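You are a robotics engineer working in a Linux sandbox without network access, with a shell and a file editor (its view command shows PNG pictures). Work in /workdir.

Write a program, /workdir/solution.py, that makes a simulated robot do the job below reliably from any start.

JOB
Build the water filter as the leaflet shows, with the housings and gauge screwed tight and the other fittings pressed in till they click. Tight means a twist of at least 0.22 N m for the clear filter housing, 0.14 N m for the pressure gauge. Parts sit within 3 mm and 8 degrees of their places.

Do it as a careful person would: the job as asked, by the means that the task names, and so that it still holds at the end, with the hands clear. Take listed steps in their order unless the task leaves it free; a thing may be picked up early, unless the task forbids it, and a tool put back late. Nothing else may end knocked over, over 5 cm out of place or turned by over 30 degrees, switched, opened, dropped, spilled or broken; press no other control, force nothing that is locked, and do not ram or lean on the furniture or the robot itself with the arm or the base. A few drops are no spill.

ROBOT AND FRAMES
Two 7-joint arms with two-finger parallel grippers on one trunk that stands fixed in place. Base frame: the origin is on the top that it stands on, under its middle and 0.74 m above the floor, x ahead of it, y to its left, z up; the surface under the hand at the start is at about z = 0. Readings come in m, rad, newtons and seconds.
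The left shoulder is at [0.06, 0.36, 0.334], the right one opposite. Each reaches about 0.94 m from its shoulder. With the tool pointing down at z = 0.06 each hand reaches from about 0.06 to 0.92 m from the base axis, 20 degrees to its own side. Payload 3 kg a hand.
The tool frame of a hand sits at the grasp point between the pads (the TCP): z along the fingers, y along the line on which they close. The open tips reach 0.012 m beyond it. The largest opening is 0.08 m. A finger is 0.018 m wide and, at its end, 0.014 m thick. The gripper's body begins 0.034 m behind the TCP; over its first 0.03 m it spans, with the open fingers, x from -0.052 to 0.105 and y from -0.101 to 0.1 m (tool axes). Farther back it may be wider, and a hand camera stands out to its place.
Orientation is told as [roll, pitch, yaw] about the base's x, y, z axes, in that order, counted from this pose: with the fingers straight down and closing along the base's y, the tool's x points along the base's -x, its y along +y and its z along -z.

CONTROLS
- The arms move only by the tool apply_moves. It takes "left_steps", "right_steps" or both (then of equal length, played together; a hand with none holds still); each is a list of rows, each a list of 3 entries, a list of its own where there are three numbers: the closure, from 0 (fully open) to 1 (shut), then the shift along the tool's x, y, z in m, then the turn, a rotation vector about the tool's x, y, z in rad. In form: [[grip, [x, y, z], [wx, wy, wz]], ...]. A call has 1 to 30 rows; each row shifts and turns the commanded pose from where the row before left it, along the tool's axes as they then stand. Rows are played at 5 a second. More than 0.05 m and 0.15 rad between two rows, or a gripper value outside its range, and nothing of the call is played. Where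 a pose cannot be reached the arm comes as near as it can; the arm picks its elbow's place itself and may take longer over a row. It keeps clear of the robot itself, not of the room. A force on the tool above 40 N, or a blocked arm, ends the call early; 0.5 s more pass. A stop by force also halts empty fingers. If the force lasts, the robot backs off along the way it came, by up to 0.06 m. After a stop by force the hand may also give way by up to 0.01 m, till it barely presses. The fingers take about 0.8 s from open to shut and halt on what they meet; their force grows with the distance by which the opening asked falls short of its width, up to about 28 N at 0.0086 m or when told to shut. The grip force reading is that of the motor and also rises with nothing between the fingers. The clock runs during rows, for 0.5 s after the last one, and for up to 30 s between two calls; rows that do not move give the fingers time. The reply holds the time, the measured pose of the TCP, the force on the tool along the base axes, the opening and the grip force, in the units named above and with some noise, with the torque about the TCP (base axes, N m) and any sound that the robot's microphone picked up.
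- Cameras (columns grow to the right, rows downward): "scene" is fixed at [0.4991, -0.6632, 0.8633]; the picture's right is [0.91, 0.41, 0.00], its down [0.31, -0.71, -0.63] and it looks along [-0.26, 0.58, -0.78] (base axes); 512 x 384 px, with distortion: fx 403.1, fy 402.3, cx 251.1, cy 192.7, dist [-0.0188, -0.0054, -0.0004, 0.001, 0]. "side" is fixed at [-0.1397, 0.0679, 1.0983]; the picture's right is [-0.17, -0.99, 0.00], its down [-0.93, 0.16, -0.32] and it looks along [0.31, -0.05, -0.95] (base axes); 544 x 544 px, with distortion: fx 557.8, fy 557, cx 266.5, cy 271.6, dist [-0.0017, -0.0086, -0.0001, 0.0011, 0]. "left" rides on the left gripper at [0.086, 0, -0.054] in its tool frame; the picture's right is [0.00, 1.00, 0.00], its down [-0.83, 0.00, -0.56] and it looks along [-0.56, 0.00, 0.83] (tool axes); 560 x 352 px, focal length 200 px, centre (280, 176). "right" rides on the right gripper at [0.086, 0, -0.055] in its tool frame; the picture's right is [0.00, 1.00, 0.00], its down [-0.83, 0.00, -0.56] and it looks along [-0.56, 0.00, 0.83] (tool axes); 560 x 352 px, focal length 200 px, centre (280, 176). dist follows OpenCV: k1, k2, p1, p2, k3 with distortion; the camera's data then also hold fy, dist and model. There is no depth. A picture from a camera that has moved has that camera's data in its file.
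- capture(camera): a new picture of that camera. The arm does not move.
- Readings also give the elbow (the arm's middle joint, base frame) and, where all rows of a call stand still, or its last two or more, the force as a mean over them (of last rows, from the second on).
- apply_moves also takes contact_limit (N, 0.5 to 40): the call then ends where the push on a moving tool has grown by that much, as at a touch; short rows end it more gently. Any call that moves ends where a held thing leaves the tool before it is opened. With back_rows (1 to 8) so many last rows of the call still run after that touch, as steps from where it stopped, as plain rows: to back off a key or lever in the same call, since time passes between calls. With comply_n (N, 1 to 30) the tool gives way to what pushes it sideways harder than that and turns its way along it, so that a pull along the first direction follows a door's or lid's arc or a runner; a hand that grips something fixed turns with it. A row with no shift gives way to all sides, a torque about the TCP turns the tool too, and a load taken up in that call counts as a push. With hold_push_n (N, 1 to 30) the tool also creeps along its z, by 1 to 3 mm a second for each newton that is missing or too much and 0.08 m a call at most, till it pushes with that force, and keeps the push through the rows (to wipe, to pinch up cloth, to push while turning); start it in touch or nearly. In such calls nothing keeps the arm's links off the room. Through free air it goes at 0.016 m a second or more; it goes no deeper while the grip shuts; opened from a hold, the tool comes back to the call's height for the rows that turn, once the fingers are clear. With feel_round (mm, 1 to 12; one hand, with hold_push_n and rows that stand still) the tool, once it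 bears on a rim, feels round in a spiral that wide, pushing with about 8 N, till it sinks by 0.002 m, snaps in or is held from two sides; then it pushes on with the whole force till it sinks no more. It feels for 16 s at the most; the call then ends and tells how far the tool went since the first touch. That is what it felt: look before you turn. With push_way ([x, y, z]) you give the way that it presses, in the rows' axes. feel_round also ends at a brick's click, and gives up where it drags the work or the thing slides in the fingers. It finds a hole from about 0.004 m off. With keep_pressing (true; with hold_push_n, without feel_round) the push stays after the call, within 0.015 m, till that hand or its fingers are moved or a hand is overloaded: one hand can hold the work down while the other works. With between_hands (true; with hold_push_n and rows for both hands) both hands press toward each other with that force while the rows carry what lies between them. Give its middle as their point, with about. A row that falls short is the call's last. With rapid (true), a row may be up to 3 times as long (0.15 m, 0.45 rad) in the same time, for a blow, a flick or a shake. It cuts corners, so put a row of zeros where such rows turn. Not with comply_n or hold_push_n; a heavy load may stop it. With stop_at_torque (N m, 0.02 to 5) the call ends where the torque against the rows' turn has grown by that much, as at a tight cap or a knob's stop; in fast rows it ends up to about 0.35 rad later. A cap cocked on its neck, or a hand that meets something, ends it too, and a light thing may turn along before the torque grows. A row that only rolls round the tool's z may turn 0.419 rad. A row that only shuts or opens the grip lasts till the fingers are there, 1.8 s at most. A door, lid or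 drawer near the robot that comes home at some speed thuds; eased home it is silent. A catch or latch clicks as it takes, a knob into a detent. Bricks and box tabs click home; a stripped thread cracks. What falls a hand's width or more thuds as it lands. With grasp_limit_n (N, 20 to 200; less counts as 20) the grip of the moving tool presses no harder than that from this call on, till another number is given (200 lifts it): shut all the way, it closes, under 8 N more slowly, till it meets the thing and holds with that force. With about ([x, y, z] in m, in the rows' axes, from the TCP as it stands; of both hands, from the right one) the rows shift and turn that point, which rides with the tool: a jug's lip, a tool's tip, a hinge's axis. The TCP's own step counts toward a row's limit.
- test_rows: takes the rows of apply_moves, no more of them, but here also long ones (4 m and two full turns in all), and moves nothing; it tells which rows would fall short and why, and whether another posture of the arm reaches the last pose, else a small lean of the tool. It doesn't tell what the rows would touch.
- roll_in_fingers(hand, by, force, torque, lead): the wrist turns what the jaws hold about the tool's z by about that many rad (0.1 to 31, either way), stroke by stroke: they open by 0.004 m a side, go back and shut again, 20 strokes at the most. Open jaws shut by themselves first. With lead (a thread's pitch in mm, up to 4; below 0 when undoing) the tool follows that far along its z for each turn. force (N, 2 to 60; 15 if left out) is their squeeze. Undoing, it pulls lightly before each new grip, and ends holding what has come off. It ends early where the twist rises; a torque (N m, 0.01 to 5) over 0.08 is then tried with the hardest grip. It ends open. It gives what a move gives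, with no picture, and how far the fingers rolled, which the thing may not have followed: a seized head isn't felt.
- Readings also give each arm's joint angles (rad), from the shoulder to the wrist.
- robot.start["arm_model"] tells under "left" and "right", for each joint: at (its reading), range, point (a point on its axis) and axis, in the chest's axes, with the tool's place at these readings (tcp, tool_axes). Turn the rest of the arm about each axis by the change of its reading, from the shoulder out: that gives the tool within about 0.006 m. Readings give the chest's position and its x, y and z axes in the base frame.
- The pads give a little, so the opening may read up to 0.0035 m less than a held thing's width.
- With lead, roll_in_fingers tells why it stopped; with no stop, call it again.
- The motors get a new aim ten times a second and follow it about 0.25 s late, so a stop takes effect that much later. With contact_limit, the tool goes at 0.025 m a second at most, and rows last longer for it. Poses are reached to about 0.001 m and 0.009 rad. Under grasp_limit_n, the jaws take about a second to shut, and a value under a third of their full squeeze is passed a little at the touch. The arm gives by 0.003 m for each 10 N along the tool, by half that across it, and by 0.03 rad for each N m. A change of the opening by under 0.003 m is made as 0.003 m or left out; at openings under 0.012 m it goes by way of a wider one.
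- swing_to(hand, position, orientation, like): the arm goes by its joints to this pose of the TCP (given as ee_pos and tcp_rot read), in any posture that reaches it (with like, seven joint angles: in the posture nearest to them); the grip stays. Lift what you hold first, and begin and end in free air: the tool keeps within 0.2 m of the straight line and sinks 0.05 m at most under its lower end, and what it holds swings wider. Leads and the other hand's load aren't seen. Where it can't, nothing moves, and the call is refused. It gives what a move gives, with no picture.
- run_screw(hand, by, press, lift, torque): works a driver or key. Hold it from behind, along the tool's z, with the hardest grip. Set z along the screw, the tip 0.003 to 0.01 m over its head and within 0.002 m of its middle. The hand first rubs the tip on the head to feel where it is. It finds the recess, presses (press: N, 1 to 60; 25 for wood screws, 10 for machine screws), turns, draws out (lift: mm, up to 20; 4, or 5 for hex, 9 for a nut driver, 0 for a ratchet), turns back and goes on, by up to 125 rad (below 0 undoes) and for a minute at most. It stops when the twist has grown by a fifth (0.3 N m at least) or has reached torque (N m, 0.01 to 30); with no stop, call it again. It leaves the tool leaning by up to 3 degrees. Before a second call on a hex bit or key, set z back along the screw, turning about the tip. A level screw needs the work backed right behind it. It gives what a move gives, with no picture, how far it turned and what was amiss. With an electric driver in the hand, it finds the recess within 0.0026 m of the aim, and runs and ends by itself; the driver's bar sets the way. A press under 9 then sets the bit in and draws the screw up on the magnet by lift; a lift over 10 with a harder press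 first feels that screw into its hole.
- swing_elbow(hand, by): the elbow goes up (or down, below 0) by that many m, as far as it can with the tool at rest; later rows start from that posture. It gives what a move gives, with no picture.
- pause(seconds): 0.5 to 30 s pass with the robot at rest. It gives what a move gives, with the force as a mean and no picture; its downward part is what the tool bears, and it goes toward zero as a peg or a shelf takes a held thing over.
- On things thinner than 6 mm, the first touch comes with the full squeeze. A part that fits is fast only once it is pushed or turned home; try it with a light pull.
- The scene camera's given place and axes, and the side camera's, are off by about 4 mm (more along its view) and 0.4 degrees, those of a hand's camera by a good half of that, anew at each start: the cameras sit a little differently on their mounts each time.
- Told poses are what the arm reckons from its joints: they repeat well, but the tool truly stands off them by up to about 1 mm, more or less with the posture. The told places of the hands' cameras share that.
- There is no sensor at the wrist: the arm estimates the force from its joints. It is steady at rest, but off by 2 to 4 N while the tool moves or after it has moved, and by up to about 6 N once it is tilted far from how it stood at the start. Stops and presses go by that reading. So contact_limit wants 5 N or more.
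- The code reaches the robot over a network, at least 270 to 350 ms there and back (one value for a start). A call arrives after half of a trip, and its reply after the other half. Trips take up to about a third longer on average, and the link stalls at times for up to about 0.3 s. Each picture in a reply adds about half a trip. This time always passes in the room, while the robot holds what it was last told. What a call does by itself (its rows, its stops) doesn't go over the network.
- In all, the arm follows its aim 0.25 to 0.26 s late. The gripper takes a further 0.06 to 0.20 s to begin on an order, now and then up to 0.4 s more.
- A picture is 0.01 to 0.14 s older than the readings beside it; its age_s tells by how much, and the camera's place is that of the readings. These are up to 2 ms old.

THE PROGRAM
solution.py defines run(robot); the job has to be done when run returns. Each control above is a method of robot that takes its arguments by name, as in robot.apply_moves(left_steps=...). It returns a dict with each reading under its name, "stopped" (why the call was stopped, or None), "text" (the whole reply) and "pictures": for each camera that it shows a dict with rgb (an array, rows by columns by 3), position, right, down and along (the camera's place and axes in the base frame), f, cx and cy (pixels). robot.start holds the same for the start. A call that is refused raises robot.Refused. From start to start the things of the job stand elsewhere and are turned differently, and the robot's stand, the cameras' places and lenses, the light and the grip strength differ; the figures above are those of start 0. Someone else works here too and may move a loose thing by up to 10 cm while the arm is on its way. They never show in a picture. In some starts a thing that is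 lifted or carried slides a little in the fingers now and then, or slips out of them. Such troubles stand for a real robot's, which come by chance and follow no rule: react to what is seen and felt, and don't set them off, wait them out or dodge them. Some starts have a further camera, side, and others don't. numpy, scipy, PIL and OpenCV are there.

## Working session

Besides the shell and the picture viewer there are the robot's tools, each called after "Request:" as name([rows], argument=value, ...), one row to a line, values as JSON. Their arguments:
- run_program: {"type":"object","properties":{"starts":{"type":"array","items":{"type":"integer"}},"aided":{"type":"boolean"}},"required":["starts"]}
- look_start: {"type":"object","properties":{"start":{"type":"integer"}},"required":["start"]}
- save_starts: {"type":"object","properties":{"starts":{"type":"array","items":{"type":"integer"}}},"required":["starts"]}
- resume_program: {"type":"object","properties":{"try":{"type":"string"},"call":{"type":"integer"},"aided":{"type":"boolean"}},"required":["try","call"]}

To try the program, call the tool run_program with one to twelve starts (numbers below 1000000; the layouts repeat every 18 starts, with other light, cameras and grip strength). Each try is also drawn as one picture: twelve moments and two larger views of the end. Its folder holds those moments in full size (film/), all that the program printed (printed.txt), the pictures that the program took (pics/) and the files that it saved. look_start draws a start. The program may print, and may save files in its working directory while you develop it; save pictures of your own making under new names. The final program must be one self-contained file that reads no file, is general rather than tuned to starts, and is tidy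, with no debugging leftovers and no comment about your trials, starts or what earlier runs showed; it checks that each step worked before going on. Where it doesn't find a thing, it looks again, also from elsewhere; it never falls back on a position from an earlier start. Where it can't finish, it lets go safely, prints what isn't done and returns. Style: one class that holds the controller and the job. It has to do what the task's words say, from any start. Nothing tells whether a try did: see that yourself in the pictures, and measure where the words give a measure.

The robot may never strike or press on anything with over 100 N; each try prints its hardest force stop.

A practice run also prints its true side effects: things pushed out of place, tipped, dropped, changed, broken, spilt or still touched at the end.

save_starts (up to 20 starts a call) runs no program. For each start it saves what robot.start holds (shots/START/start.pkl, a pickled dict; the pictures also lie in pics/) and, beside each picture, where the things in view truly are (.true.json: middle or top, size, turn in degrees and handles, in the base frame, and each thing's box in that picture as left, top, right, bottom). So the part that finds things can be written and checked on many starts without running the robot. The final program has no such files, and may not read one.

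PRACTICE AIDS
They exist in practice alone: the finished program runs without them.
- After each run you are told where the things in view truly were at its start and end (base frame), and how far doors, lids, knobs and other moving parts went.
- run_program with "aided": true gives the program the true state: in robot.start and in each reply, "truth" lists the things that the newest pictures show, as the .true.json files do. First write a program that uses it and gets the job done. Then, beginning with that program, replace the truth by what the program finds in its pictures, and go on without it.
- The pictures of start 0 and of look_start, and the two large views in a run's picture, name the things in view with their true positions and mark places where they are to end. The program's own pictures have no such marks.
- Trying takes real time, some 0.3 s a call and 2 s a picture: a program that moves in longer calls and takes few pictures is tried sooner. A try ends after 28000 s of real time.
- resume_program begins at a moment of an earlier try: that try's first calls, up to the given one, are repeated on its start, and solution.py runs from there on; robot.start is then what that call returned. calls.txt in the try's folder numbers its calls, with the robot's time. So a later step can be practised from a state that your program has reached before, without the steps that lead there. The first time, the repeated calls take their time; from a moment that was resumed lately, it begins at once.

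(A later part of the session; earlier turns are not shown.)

```bash
cd /workdir; grep -n "isscalar" src/*.py; grep -n "def park" -A22 src/60_builder.py; wc -l src/*
```

```text
src/60_builder.py:92:                if np.isscalar(pose):
168:    def park(self, arm):
169-        if length(self.read(arm, "joint angles") - PARKED) > 0.25:
170-            tool = joint_frames(arm.chain, PARKED)[0, 7]
171-            self.travel(Record(arm=arm, tool=tool, posture=PARKED, opening=self.read(arm, "opening")), alone=False)
172-            self.sink_to(arm, tool)
173-
174-    def sink_to(self, arm, tool):
175-        """Comes down through free air to a pose, if that lies much lower. Tells whether it did."""
176-        higher = arm.aim[2, 3] > tool[2, 3] + 0.01
177-        if higher:
178-            self.glide(arm, tool)
179-        return higher
180-
181-    # ............................................................. seeing
182-
183-    def others(self, *things):
184-        return [other for other in self.things if all(other is not thing for thing in things)]
185-
186-    def scene(self, *without, arms=None, thorough=False):
187-        things = self.others(*without) + [self.walls]
188-        return Record(arms=arms or [arm for arm in self.arms if not arm.part], things=things, thorough=thorough,
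189-                      maps=relief(things + [make_thing("berth", np.eye(4))]))
190-
   262 src/10_geometry.py
   101 src/20_models.py
    93 src/30_vision.py
    76 src/32_colour.py
   339 src/34_search.py
    87 src/36_track.py
   115 src/40_arm.py
   365 src/42_plan.py
   131 src/44_ways.py
   708 src/60_builder.py
    74 src/90_dev.py
  2351 total
```

```bash
cd /workdir; cat src/60_builder.py | sed -n 1,520p
```

```text
# ---------------------------------------------------------------- the job

# Heights on the base, in mm, at which a part enters its place, at which the hand leaves it, and at which it ends.
HEIGHTS = {"ring": (55, 55, 34), **{colour: (56, 37, 37) for colour in COLLARS}, "housing": (129, 45.4, 38),
           "elbow": (47.7, 35.7, 35.7), "gauge": (45.5, 40, 36.3), "stopper": (45.5, 35, 35),
           "knob": (52.5, 40.5, 40.5), "spout": (53.5, 35.5, 35.5)}
LEAFLET_ORDER = ([("ring", place) for place in COLLARS.values()] + list(COLLARS.items())
                 + [("housing", place) for place in COLLARS.values()] + list(PORTS.items()))
PUSH_FITS = ("elbow", "stopper", "knob", "spout")
TIGHT_TWIST = {"housing": 0.22, "gauge": 0.14}
PROOF_TURN = {"housing": 0.04, "gauge": 0.055}
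THREAD_RUN = 3 * 2 * math.pi
GREY_BOARD_PARTS = ("housing", "ring", "stopper", "elbow")
SEARCH_ORDER = ("blue board", "grey board", "leaflet", *["housing"] * 3, *["ring"] * 3, "green", "black", "cream",
                "stopper", "knob", "gauge", "elbow", "spout")
# Eye, heading and dip of the left camera for the first look round; the right one mirrors them.
SURVEY = (((0.30, 0.02, 0.31), -20, 80), ((0.30, 0.12, 0.29), -90, 70), ((0.33, 0.20, 0.33), 0, 85),
          ((0.29, 0.34, 0.33), 0, 80), ((0.42, 0.47, 0.33), 0, 85), ((0.40, 0.52, 0.33), -80, 75))
TABLE = ((0.12, -0.6), (0.66, 0.62))
TABLE_SPOTS = [np.array([x, y, 0.03]) for x in (0.22, 0.46) for y in (-0.5, -0.25, 0, 0.25, 0.5)]
ARM_STIFFNESS = 3000
THINNEST = 0.0008
PECKS = [0.75 * MM * math.sqrt(k + 1) * level(2.4 * k) for k in range(1, 21)]


def closure_for(opening):
    return round(float(np.clip(1 - opening / 0.08, 0, 1)), 3)


class FilterBuilder:
    """Builds the water filter. Whatever goes amiss raises a RuntimeError, and the step is planned anew."""

    def __init__(self, robot):
        self.robot, self.state, self.clicks, self.tries_in_hand = robot, robot.start, 0, 0
        self.dice = np.random.default_rng(0)
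        chest = frame(self.state["chest position"], np.transpose(self.state["chest axes"]))
        self.arms = [Record(name=name, side=side, chain=make_chain(self.state["arm_model"][name], chest), failures=[],
                            mount=Record(error=np.eye(4), doubt=8), closure=0.0, stance=None, part=None, jammed=False)
                     for name, side in (("left", 1), ("right", -1))]
        for arm, other in (self.arms, self.arms[::-1]):
            arm.aim, arm.other, arm.idle_twin = self.tool(arm), other, arm_thing(other.chain, PARKED)
        self.things, self.missing = [make_thing("robot", np.eye(4))], []
        self.base, self.walls = None, make_thing("walls", frame((0.63, 0.63, 0)))
        self.steps = [Record(kind=kind, place=place, part=None, run=0.0, stops=0, done=False)
                      for kind, place in LEAFLET_ORDER]

    # ........................................................... readings

    def read(self, arm, name):
        return np.array(self.state[f"{arm.name}_{name}"], float)

    def tool(self, arm):
        return frame(self.read(arm, "ee_pos"), Rotation.from_euler("xyz", self.read(arm, "tcp_rot")).as_matrix() @ DOWN)

    def bearing(self, arm):
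        return self.read(arm, "contact_force")[2]

    def note(self, arm, reply, may_stop=False):
        """Takes in the reply to a move and keeps the commanded pose in step. Tells whether the move was stopped."""
        before, self.state = self.tool(arm), reply
        heard = [line for line in reply["text"].splitlines() if line.startswith("heard")]
        self.clicks += any("snap" in line or "click" in line for line in heard)
        tool, short = self.tool(arm), "out of reach" in reply["text"]
        arm.jammed = short and not arm.jammed
        if reply["stopped"] or short:
            arm.aim = tool
        elif pose_gap(before, tool)[0] > 0.02 and length(self.read(arm, "contact_force")) < 6:
            arm.aim = halfway(arm.aim, tool)
        if arm.part and self.read(arm, "opening") < 0.15 * arm.grip.width:
            part, arm.part = arm.part, None
            part.pose = frame(tool[:3, 3] * (1, 1, 0))
            self.missing.append(part)
            raise RuntimeError(f"the {part.kind} slipped out of the fingers")
        if short or reply["stopped"] and not may_stop:
            raise self.failure(arm, "the arm did not get through")
        return bool(reply["stopped"])

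    def failure(self, arm, why):
        """The error to raise where a stance has not worked; later plans avoid that stance."""
        arm.failures += [arm.stance.tool] if arm.stance else []
        return RuntimeError(why)

    # ............................................................. motion

    def play(self, arm, poses, **options):
        """Moves through poses and openings of the fingers, one a row. Tells whether one of the options stopped it."""
        for first in range(0, len(poses), 30):
            rows = []
            for pose in poses[first:first + 30]:
                if np.isscalar(pose):
                    arm.closure, pose = closure_for(pose), arm.aim
                change = inverse(arm.aim) @ pose
                shift, spin = change[:3, 3].round(4), turn_vector(change).round(3)
                arm.aim = arm.aim @ frame(shift, turn(spin))
                rows.append([arm.closure, shift.tolist(), spin.tolist()])
            reply = self.robot.apply_moves(**{f"{arm.name}_steps": rows}, **options)
            if self.note(arm, reply, may_stop=bool(set(options) - {"rapid"})):
                return True
        return False

    def glide(self, arm, goal, step=0.045, **options):
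        return self.play(arm, between(arm.aim, goal, step), **options)

    def lower(self, arm, goal, height, left=np.inf):
        """Comes straight down to the goal from a height, unless it is stopped twice with as much left. Gives that."""
        top = shifted(goal, height * Z)
        clear = shifted(arm.aim, max(0, top[2, 3] - arm.aim[2, 3]) * Z)
        poses = between(arm.aim, clear) + between(clear, top) + between(top, goal, 0.003 if height < 0.04 else 0.004)
        while self.play(arm, poses, contact_limit=8) and arm.aim[2, 3] - goal[2, 3] < left - 0.001:
            left, poses = arm.aim[2, 3] - goal[2, 3], between(arm.aim, goal, 0.003)
            if left < 0.001:
                break
        return self.tool(arm)[2, 3] - goal[2, 3]

    def relax(self, arm):
        """Takes the push off whatever the hand bears on."""
        if self.bearing(arm) > 7:
            self.glide(arm, shifted(arm.aim, (self.bearing(arm) - 2) / ARM_STIFFNESS * Z))

    def set_fingers(self, arm, opening):
        if closure_for(opening) != arm.closure or self.read(arm, "opening") < opening - 0.003:
            self.play(arm, [opening])
        return float(self.read(arm, "opening"))

    def swing(self, arm, rung):
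        """Goes by the joints to a pose and posture, or by rows along the same way."""
        start = self.read(arm, "joint angles")
        if length(start - rung.posture) > 0.2:
            try:
                reply = self.robot.swing_to(hand=arm.name, position=rung.tool[:3, 3].tolist(),
                                            orientation=roll_pitch_yaw(rung.tool[:3, :3] @ DOWN),
                                            like=rung.posture.tolist())
                arm.aim = rung.tool
                return self.note(arm, reply)
            except self.robot.Refused:
                pass
        tools = [arm.aim, *joint_frames(arm.chain, joint_line(start, rung.posture, 0.08))[1:-1, 7], rung.tool]
        return self.play(arm, [pose for a, b in zip(tools, tools[1:]) for pose in between(a, b)])

    def travel(self, stance, alone=True):
        """Takes a hand over everything to somewhere straight above a stance, with the other arm out of the way."""
        arm = stance.arm
        if alone:
            self.park(arm.other)
        if arm.closure == 1 and not arm.part:
            self.set_fingers(arm, self.read(arm, "opening") + 0.012)
        if arm.jammed:
            away = min((arm.aim[:3, 3] - each.chain.shoulder for each in self.arms), key=length)
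            self.glide(arm, shifted(arm.aim, 0.015 * level(azimuth_of(away)) + 0.005 * Z))
        opening = self.read(arm, "opening") if arm.part else stance.opening
        arm.stance, points = stance, [HAND_POINTS, finger_points(opening)]
        if arm.part:
            points.append(local(arm.grip.pose, probes(arm.part.kind).hull))
        start = Record(tool=arm.aim, posture=self.read(arm, "joint angles"))
        idle = arm_thing(arm.other.chain, self.read(arm.other, "joint angles"))
        way = plan_way(self.scene(), arm.chain, start, stance, np.vstack(points), idle, self.dice)
        if way.cost == np.inf:
            raise self.failure(arm, "there is no free way for the arm")
        if way.rungs[0].tool[2, 3] > arm.aim[2, 3]:
            self.glide(arm, way.rungs[0].tool)
        if not arm.part:
            self.set_fingers(arm, opening)
        for rung in way.rungs[1:]:
            self.swing(arm, rung)

    def park(self, arm):
        if length(self.read(arm, "joint angles") - PARKED) > 0.25:
            tool = joint_frames(arm.chain, PARKED)[0, 7]
            self.travel(Record(arm=arm, tool=tool, posture=PARKED, opening=self.read(arm, "opening")), alone=False)
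            self.sink_to(arm, tool)

    def sink_to(self, arm, tool):
        """Comes down through free air to a pose, if that lies much lower. Tells whether it did."""
        higher = arm.aim[2, 3] > tool[2, 3] + 0.01
        if higher:
            self.glide(arm, tool)
        return higher

    # ............................................................. seeing

    def others(self, *things):
        return [other for other in self.things if all(other is not thing for thing in things)]

    def scene(self, *without, arms=None, thorough=False):
        things = self.others(*without) + [self.walls]
        return Record(arms=arms or [arm for arm in self.arms if not arm.part], things=things, thorough=thorough,
                      maps=relief(things + [make_thing("berth", np.eye(4))]))

    def snapshot(self, arm):
        picture = self.robot.capture(camera=arm.name)["pictures"][arm.name]
        return picture, arm.mount, self.tool(arm), float(self.read(arm, "opening"))

    def look(self, arm):
        return read_view(*self.snapshot(arm))

    def survey(self, again):
        """Looks over the whole table with both cameras, finds how they sit on the hands, and finds the things."""
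        shots = []
        for arm in self.arms:
            self.glide(arm, frame((*arm.aim[:2, 3], 0.37), DOWN))
            self.glide(arm, frame((0.38, 0.05 + 0.35 * arm.side, 0.34), DOWN))
        for arm, (eye, heading, dip) in itertools.product(self.arms, SURVEY):
            eye = np.multiply(eye, (1, arm.side, 1)) + bool(again) * self.dice.uniform(0, 0.02, 3)
            self.glide(arm, lookout(eye, heading * arm.side, dip))
            shots.append(self.snapshot(arm))
        views, mounts = [read_view(*shot) for shot in shots], [arm.mount for arm in self.arms]
        self.things, self.missing = self.things[:1], []
        base = search("base", views, (0.1, -0.3), (0.6, 0.3), self.things, self.dice)
        if not base or base.score < 0.45:
            raise RuntimeError("the base is not to be seen")
        refine([(view, base) for view in views], (6, 5, 4, 3, 2, 2, 1.5, 1), mounts)
        refine([pad_sighting(view) for view in views], (3, 2, 1.5, 1, 1, 0.7), mounts)
        for mount in mounts:
            mount.doubt = 3
        views.clear()
        views += [read_view(*shot) for shot in shots]
        self.things.append(settle("base", base.pose[None], views, self.things, self.dice))
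        left = 0.4 + table_edge(views[3:6], np.array([0.55, 0.4, 0]), Y, 0.35)
        self.walls.pose = frame((0.45 + table_edge(views[3:6], np.array([0.45, left - 0.17, 0]), X, 0.15), left, 0))
        for kind in SEARCH_ORDER:
            self.find_first(kind, views, again)
        self.base = self.things[1]

    def find_first(self, kind, views, again):
        """Finds a thing in the survey's views: a part round its own board first, then anywhere."""
        tray = "grey board" if kind in GREY_BOARD_PARTS else "blue board"
        boards = [thing.pose for thing in self.things if thing.kind == tray and kind not in FURNITURE]
        areas = [(board[:2, 3] - 0.2, board[:2, 3] + 0.2) for board in boards] + [TABLE]
        hints, best = likely_poses(kind, self.things, self.dice), Record(score=0)
        for tries, area in zip((6, 12), areas):
            found = best.score < 0.8 and search(kind, views, *area, self.things, self.dice, hints, tries)
            best = found if found and found.score > best.score else best
        if best.score > 0.75 - 0.1 * again * (kind in FURNITURE):
            self.things.append(best)
            best.pose = best.pose if kind in FURNITURE else at_rest(kind, best.pose, self.things)
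        elif kind in FURNITURE:
            raise RuntimeError(f"the {kind} is not to be seen")
        else:
            self.missing.append(best if best.score else make_thing(kind, boards[0]))

    def lose(self, thing):
        """The error to raise where a thing is not where it was; it is looked for before anything else is done."""
        self.things = self.others(thing)
        self.missing.append(thing)
        if self.step_of(thing):
            self.step_of(thing).part = None
        return RuntimeError(f"the {thing.kind} is not where it was")

    def look_round(self, place, count, dips=(56, 78)):
        """Views of a place on the table from several sides."""
        stances, views = lookouts(self.scene(), place, dips), []
        for _ in range(count * bool(stances)):
            arm = stances[0].arm
            now = self.read(arm, "joint angles")
            best = min(stances, key=lambda stance: stance.cost + 0.5 * length(stance.posture - now))
            self.travel(best)
            self.sink_to(arm, best.tool)
            views.append(self.look(arm))
            for stance in stances:
                stance.cost += 6 * math.exp(-(length(stance.eye - best.eye) / 0.13) ** 2)
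        return views

    def find_holder(self, thing, views, hints):
        """The base or a board at its old pose or near one of the hints, judged with whatever sits on it."""
        was, found = thing.pose, []
        screens = [other for other in self.things if not self.step_of(other)]
        for pose in (settle(thing.kind, np.array(hints), views, screens, self.dice).pose, was):
            self.move_to(thing, pose)
            found.append(refit(thing.kind, pose, views, leeway((0.005, 0.005, 0), 0.03 * Z), self.things, WIDE_SPREADS))
        best = max(found, key=lambda seen: seen.fit)
        return Record(pose=best.pose, score=best.fit / 0.6)

    def find_again(self, thing):
        """Looks for a thing round where it was, then farther and farther away."""
        was, views = np.append(middle_of(thing)[:2], 0.03), []
        for place in [was] + sorted(TABLE_SPOTS, key=lambda spot: length(spot - was)):
            views += self.look_round(place, 3 if place is was else 2)
            moves = self.dice.normal(0, (0.07, 0.07, 0.3), (300, 3)) * self.dice.random((300, 1))
            hints = [shifted(turned(thing.pose, turn(spin * Z), was), (x, y, 0)) for x, y, spin in [(0, 0, 0), *moves]]
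            if thing.kind in FURNITURE:
                found = views and self.find_holder(thing, views, hints)
            else:
                found = views and search(thing.kind, views, place - 0.2, place + 0.2, self.things, self.dice, hints)
            if found and found.score > 0.72:
                self.missing = [other for other in self.missing if other is not thing]
                self.things.append(thing)
                self.move_to(thing, found.pose)
                self.check_neighbours(views[-3:], thing, middle_of(thing))
                return
        raise LookupError(f"the {thing.kind} is nowhere to be seen")

    def check_neighbours(self, views, target, place):
        """Makes sure that the loose parts round a place still are where they were, as far as they can be seen."""
        gone = []
        for thing in self.others(target):
            if thing.kind in HOLDS and not self.step_of(thing) and length((middle_of(thing) - place)[:2]) < 0.2:
                screens = self.others(thing) + [arm.part for arm in self.arms if arm.part]
                hull = carry(thing.pose, probes(thing.kind).hull)
                clear = [view for view in views if in_sight(view, hull, screens).mean() > 0.7]
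                if clear and refit(thing.kind, thing.pose, clear, leeway(0.002, 0.03), screens, (2, 1)).score < 0.4:
                    seen = refit_near(thing.kind, thing.pose, clear, RESTING_PLAY, screens)
                    self.move_to(thing, seen.pose)
                    gone += [self.lose(thing)] if seen.score < 0.7 else []
        if gone:
            raise gone[0]

    # ........................................................ bookkeeping

    def step_of(self, part):
        return next((step for step in self.steps if step.part is part), None)

    def loose_parts(self, *kinds):
        return [thing for thing in self.things if thing.kind in kinds and not self.step_of(thing)]

    def seat(self, step, stage):
        """The pose of a step's part as it enters (0), as the hand leaves it (1) or at its end (2), or in between."""
        height = np.interp(stage, (0, 1, 2), HEIGHTS[step.kind])
        return self.base.pose @ frame(np.array([*step.place, height]) * MM, turn((step.kind == "elbow") * math.pi * Z))

    def seated_pose(self, step):
        return self.seat(step, 1 + step.run / THREAD_RUN if step.kind in TIGHT_TWIST else 2)

    def move_to(self, thing, pose):
        """Notes a thing's new pose; the parts that sit on the base go with it."""
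        thing.pose = pose if thing.kind in FURNITURE else at_rest(thing.kind, pose, self.things)
        for step in self.steps:
            if step.part:
                step.part.pose = self.seated_pose(step)

    def track(self, thing, view):
        """Fits the base, or a board's sockets, to a close view. Gives the motion by which its pose was put right."""
        kind = f"{thing.kind} sockets" if thing.kind in SOCKETS else thing.kind
        screens = self.others(thing) + [arm.part for arm in self.arms if arm.part]
        flat = frame(thing.pose[:3, 3] * (1, 1, 0), thing.pose[:3, :3])
        play = leeway((0.003, 0.003, 0.0005), (0.02 if thing is self.base else 0.003) * Z)
        seen = refit_near(kind, flat, [view], play, screens, WIDE_SPREADS)
        if seen.shown < 135 if thing is self.base else seen.shown < 40 or 0.25 < seen.fit < 0.6:
            return np.eye(4)
        if seen.fit < 0.4:
            raise self.lose(thing)
        change = seen.pose @ inverse(thing.pose)
        self.move_to(thing, seen.pose)
        return change

    # ........................................................... handling

    def approach(self, part, stance):
        """Brings the open fingers down round a part, as the camera shows it on the way. Gives the tool's goal."""
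        arm, offset = stance.arm, inverse(part.pose) @ stance.tool
        self.travel(stance)
        views = [self.look(arm)]
        self.check_neighbours(views, part, middle_of(part))
        top = carry(part.pose, probes(part.kind).hull)[:, 2].max()
        hover = top + 0.012 - carry(stance.tool, FINGER_POINTS)[:, 2].min()
        for closer in (True, False):
            if self.step_of(part):
                self.track(self.base, views[-1])
            seen = refit_near(part.kind, part.pose, views, RESTING_PLAY, self.others(part))
            if seen.score < 0.5:
                raise self.lose(part)
            self.move_to(part, seen.pose)
            tool = part.pose @ offset
            if np.any(np.greater(pose_gap(tool, stance.tool), (0.007, 0.15))):
                raise RuntimeError(f"the {part.kind} has moved a little")
            if not (closer and self.sink_to(arm, shifted(tool, hover * Z))):
                break
            views.append(self.look(arm))
        if self.lower(arm, tool, arm.aim[2, 3] - tool[2, 3] - 0.003) > 0.003:
            self.glide(arm, shifted(tool, hover * Z))
            self.lose(part)
            raise self.failure(arm, f"the fingers met something beside the {part.kind}")
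        self.relax(arm)
        return tool

    def close_on(self, part, stance):
        width = self.set_fingers(stance.arm, 0)
        if not max(stance.grip.width - 0.005, THINNEST) < width < stance.grip.width + 0.003:
            self.set_fingers(stance.arm, stance.opening)
            self.lose(part)
            raise self.failure(stance.arm, f"the fingers did not get the {part.kind}")

    def take(self, part, stance):
        arm = stance.arm
        tool = self.approach(part, stance)
        self.close_on(part, stance)
        miss = local(tool, self.read(arm, "ee_pos")) * (1, 0, 1)
        pose, steady = stance.grip.pose @ frame(miss), abs(part.pose[2, 2]) > 0.9999 and part.kind != "ring"
        arm.grip = Record(**vars(stance.grip), first=pose, down=-tool[2, :3], wobble=0.01 if steady else 0.03)
        arm.part, arm.grip.pose, self.things = part, pose, self.others(part)
        self.glide(arm, shifted(arm.aim, 0.024 * Z), 0.008)

    def line_up(self, stance, holder):
        """Holds the part just over where it goes, as the camera shows both. Gives the part's pose there."""
        arm, part, goal = stance.arm, stance.arm.part, stance.part
        self.travel(stance)
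        for closer in (True, False):
            view = self.look(arm)
            part.pose = refit_held(part.kind, arm.grip, view, self.dice).pose
            arm.grip.pose = inverse(part.pose) @ view.tool
            if holder:
                goal = self.track(holder, view) @ goal
            if closer:
                self.check_neighbours([view], part, goal[:3, 3])
            tool = goal @ arm.grip.pose
            if np.any(np.greater(pose_gap(tool, stance.tool), (0.008, 0.1))):
                raise RuntimeError(f"the {part.kind} needs another stance")
            if not (closer and self.sink_to(arm, shifted(tool, (stance.depth + 0.014) * Z))):
                break
        return goal

    def feel_for_hole(self, arm, tool, force):
        """Lets a short part slide round on the rim till it sinks in. Gives the tool's goal below that place."""
        self.relax(arm)
        self.play(arm, [arm.aim] * 5, hold_push_n=force, feel_round=4, push_way=(-arm.aim[2, :3]).tolist())
        arm.aim = shifted(self.tool(arm), -max(0, self.bearing(arm) - 3) / ARM_STIFFNESS * Z)
        return frame((*arm.aim[:2, 3], tool[2, 3]), tool[:3, :3])

    def peck_for_hole(self, arm, tool, slack):
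        """Tries places round about with a long part, lifting it in between. Gives the tool's goal where it sinks in.

        First a look tells whether the part is in already and has only slid down in the fingers.
        """
        view, kind = self.look(arm), arm.part.kind
        held, left = view.tool @ inverse(arm.grip.pose), view.tool[2, 3] - tool[2, 3]
        stuck, sunk = (refit(kind, shifted(held, -drop * Z), [view], leeway(0.001, 0.02), self.things)
                       for drop in (0, left - slack + 0.003))
        if left < 0.035 and sunk.score > stuck.score + 0.08:
            return shifted(tool, (held[2, 3] - sunk.pose[2, 3]) * Z)
        for aside in PECKS:
            left = self.lower(arm, shifted(tool, aside), left + 0.003, left)
            if left < slack:
                return shifted(tool, aside)
        return tool

    def insert(self, arm, tool, depth, click):
        """Lowers the held part into its place and tells whether that worked; if not, it is drawn out again.

        A part that is to click is pressed home. Where no click is heard, a light pull shows whether it is fast.
        """
        def left():
            return self.tool(arm)[2, 3] - tool[2, 3]

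        clicks, slack = self.clicks, 0.0065 if click else min(0.004, 0.55 * depth)
        if self.lower(arm, tool, depth + 0.007) > slack and depth:
            if arm.grip.pose[2, 3] > 0.055:
                tool = self.peck_for_hole(arm, tool, slack)
            if left() > slack:
                tool = self.feel_for_hole(arm, tool, 26 if click else 9)
        if click and self.clicks == clicks and left() < slack:
            self.relax(arm)
            self.glide(arm, shifted(tool, -0.013 * Z), 0.001, contact_limit=27)
        self.relax(arm)
        if self.clicks > clicks if click else -0.005 < left() < slack or not depth:
            return True
        fast = click and left() < 0.002 and self.glide(arm, shifted(arm.aim, 0.007 * Z), 0.001, contact_limit=9)
        if not fast:
            self.glide(arm, shifted(tool, max(depth + 0.01, left() + 0.005) * Z), 0.006)
        return fast

    def put(self, stance, step):
        """Sets the held part down at a stance; if that is its seat, makes sure how it sits there."""
        arm, part = stance.arm, stance.arm.part
        holders = [thing for thing in self.things if thing.kind in ("base", *SOCKETS)]
        holder = min(holders, key=lambda thing: room_round([thing], stance.part[None, :3, 3], 0.1)[0])
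        holder = holder if stance.depth or stance.final else None
        goal, click = self.line_up(stance, holder), stance.final and part.kind in PUSH_FITS
        if not self.insert(arm, goal @ arm.grip.pose, stance.depth, click):
            if holder and holder is not self.base:
                self.lose(holder)
            raise self.failure(arm, f"the {part.kind} did not go in")
        part.pose = self.seated_pose(step) if stance.final else self.tool(arm) @ inverse(arm.grip.pose)
        if click:
            step.part, step.done = part, True
        self.let_go(arm, stance.opening)
        if part.kind == "ring" and self.set_fingers(arm, 0) > THINNEST:
            arm.part, self.things = part, self.others(part)
            raise self.failure(arm, "the ring clings to the fingers")
        if stance.final and not click:
            self.check_seat(arm, part, step)

    def set_down_here(self, arm):
        """Lowers the held part till it bears on whatever is below, and lets go."""
        self.lower(arm, shifted(arm.aim, -arm.aim[2, 3] * Z), arm.aim[2, 3])
        self.relax(arm)
        arm.part.pose = self.tool(arm) @ inverse(arm.grip.pose)
        self.let_go(arm, arm.grip.width + 0.016)

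    def let_go(self, arm, opening):
        self.things.append(arm.part)
        arm.part, back = None, arm.aim @ frame(-arm.grip.back * Z)
        self.play(arm, [opening, *between(arm.aim, back, 0.014), *between(back, shifted(back, 0.04 * Z), 0.014)])

    def check_seat(self, arm, part, step):
        """Looks how a part sits in its place."""
        view = self.look(arm)
        self.track(self.base, view)
        seat, others = self.seated_pose(step), self.others(part)
        if part.kind == "ring":
            down, hung = refit_ring(seat, [view], others)
            if abs(down.score - hung.score) < 0.2:
                down, hung = refit_ring(seat, [view] + self.look_round(seat[:3, 3], 1, (50,)), others)
            seen = hung if hung.score > down.score else down
        else:
            seen = refit(part.kind, seat, [view], leeway(0.001, 0.02), others)
        part.pose = seen.pose
        if (seen.match if part.kind == "ring" else seen.fit) < 0.45:
            raise self.lose(part)

    def come_to_poke(self, stance):
        self.travel(stance)
        self.sink_to(stance.arm, shifted(stance.tool, 0.03 * Z))

    def push_ring_down(self, ring, step):
        """Presses the high side of a ring off the top of its collar with the fingertips."""
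        outward = -level(azimuth_of(ring.pose[:3, 2] * ring.pose[2, 2]))
        stance = plan_poke(self.scene(ring), self.seat(step, 2)[:3, 3] + 0.025 * (outward + Z), outward)
        if stance.cost == np.inf:
            raise RuntimeError("there is no room to press the ring down")
```

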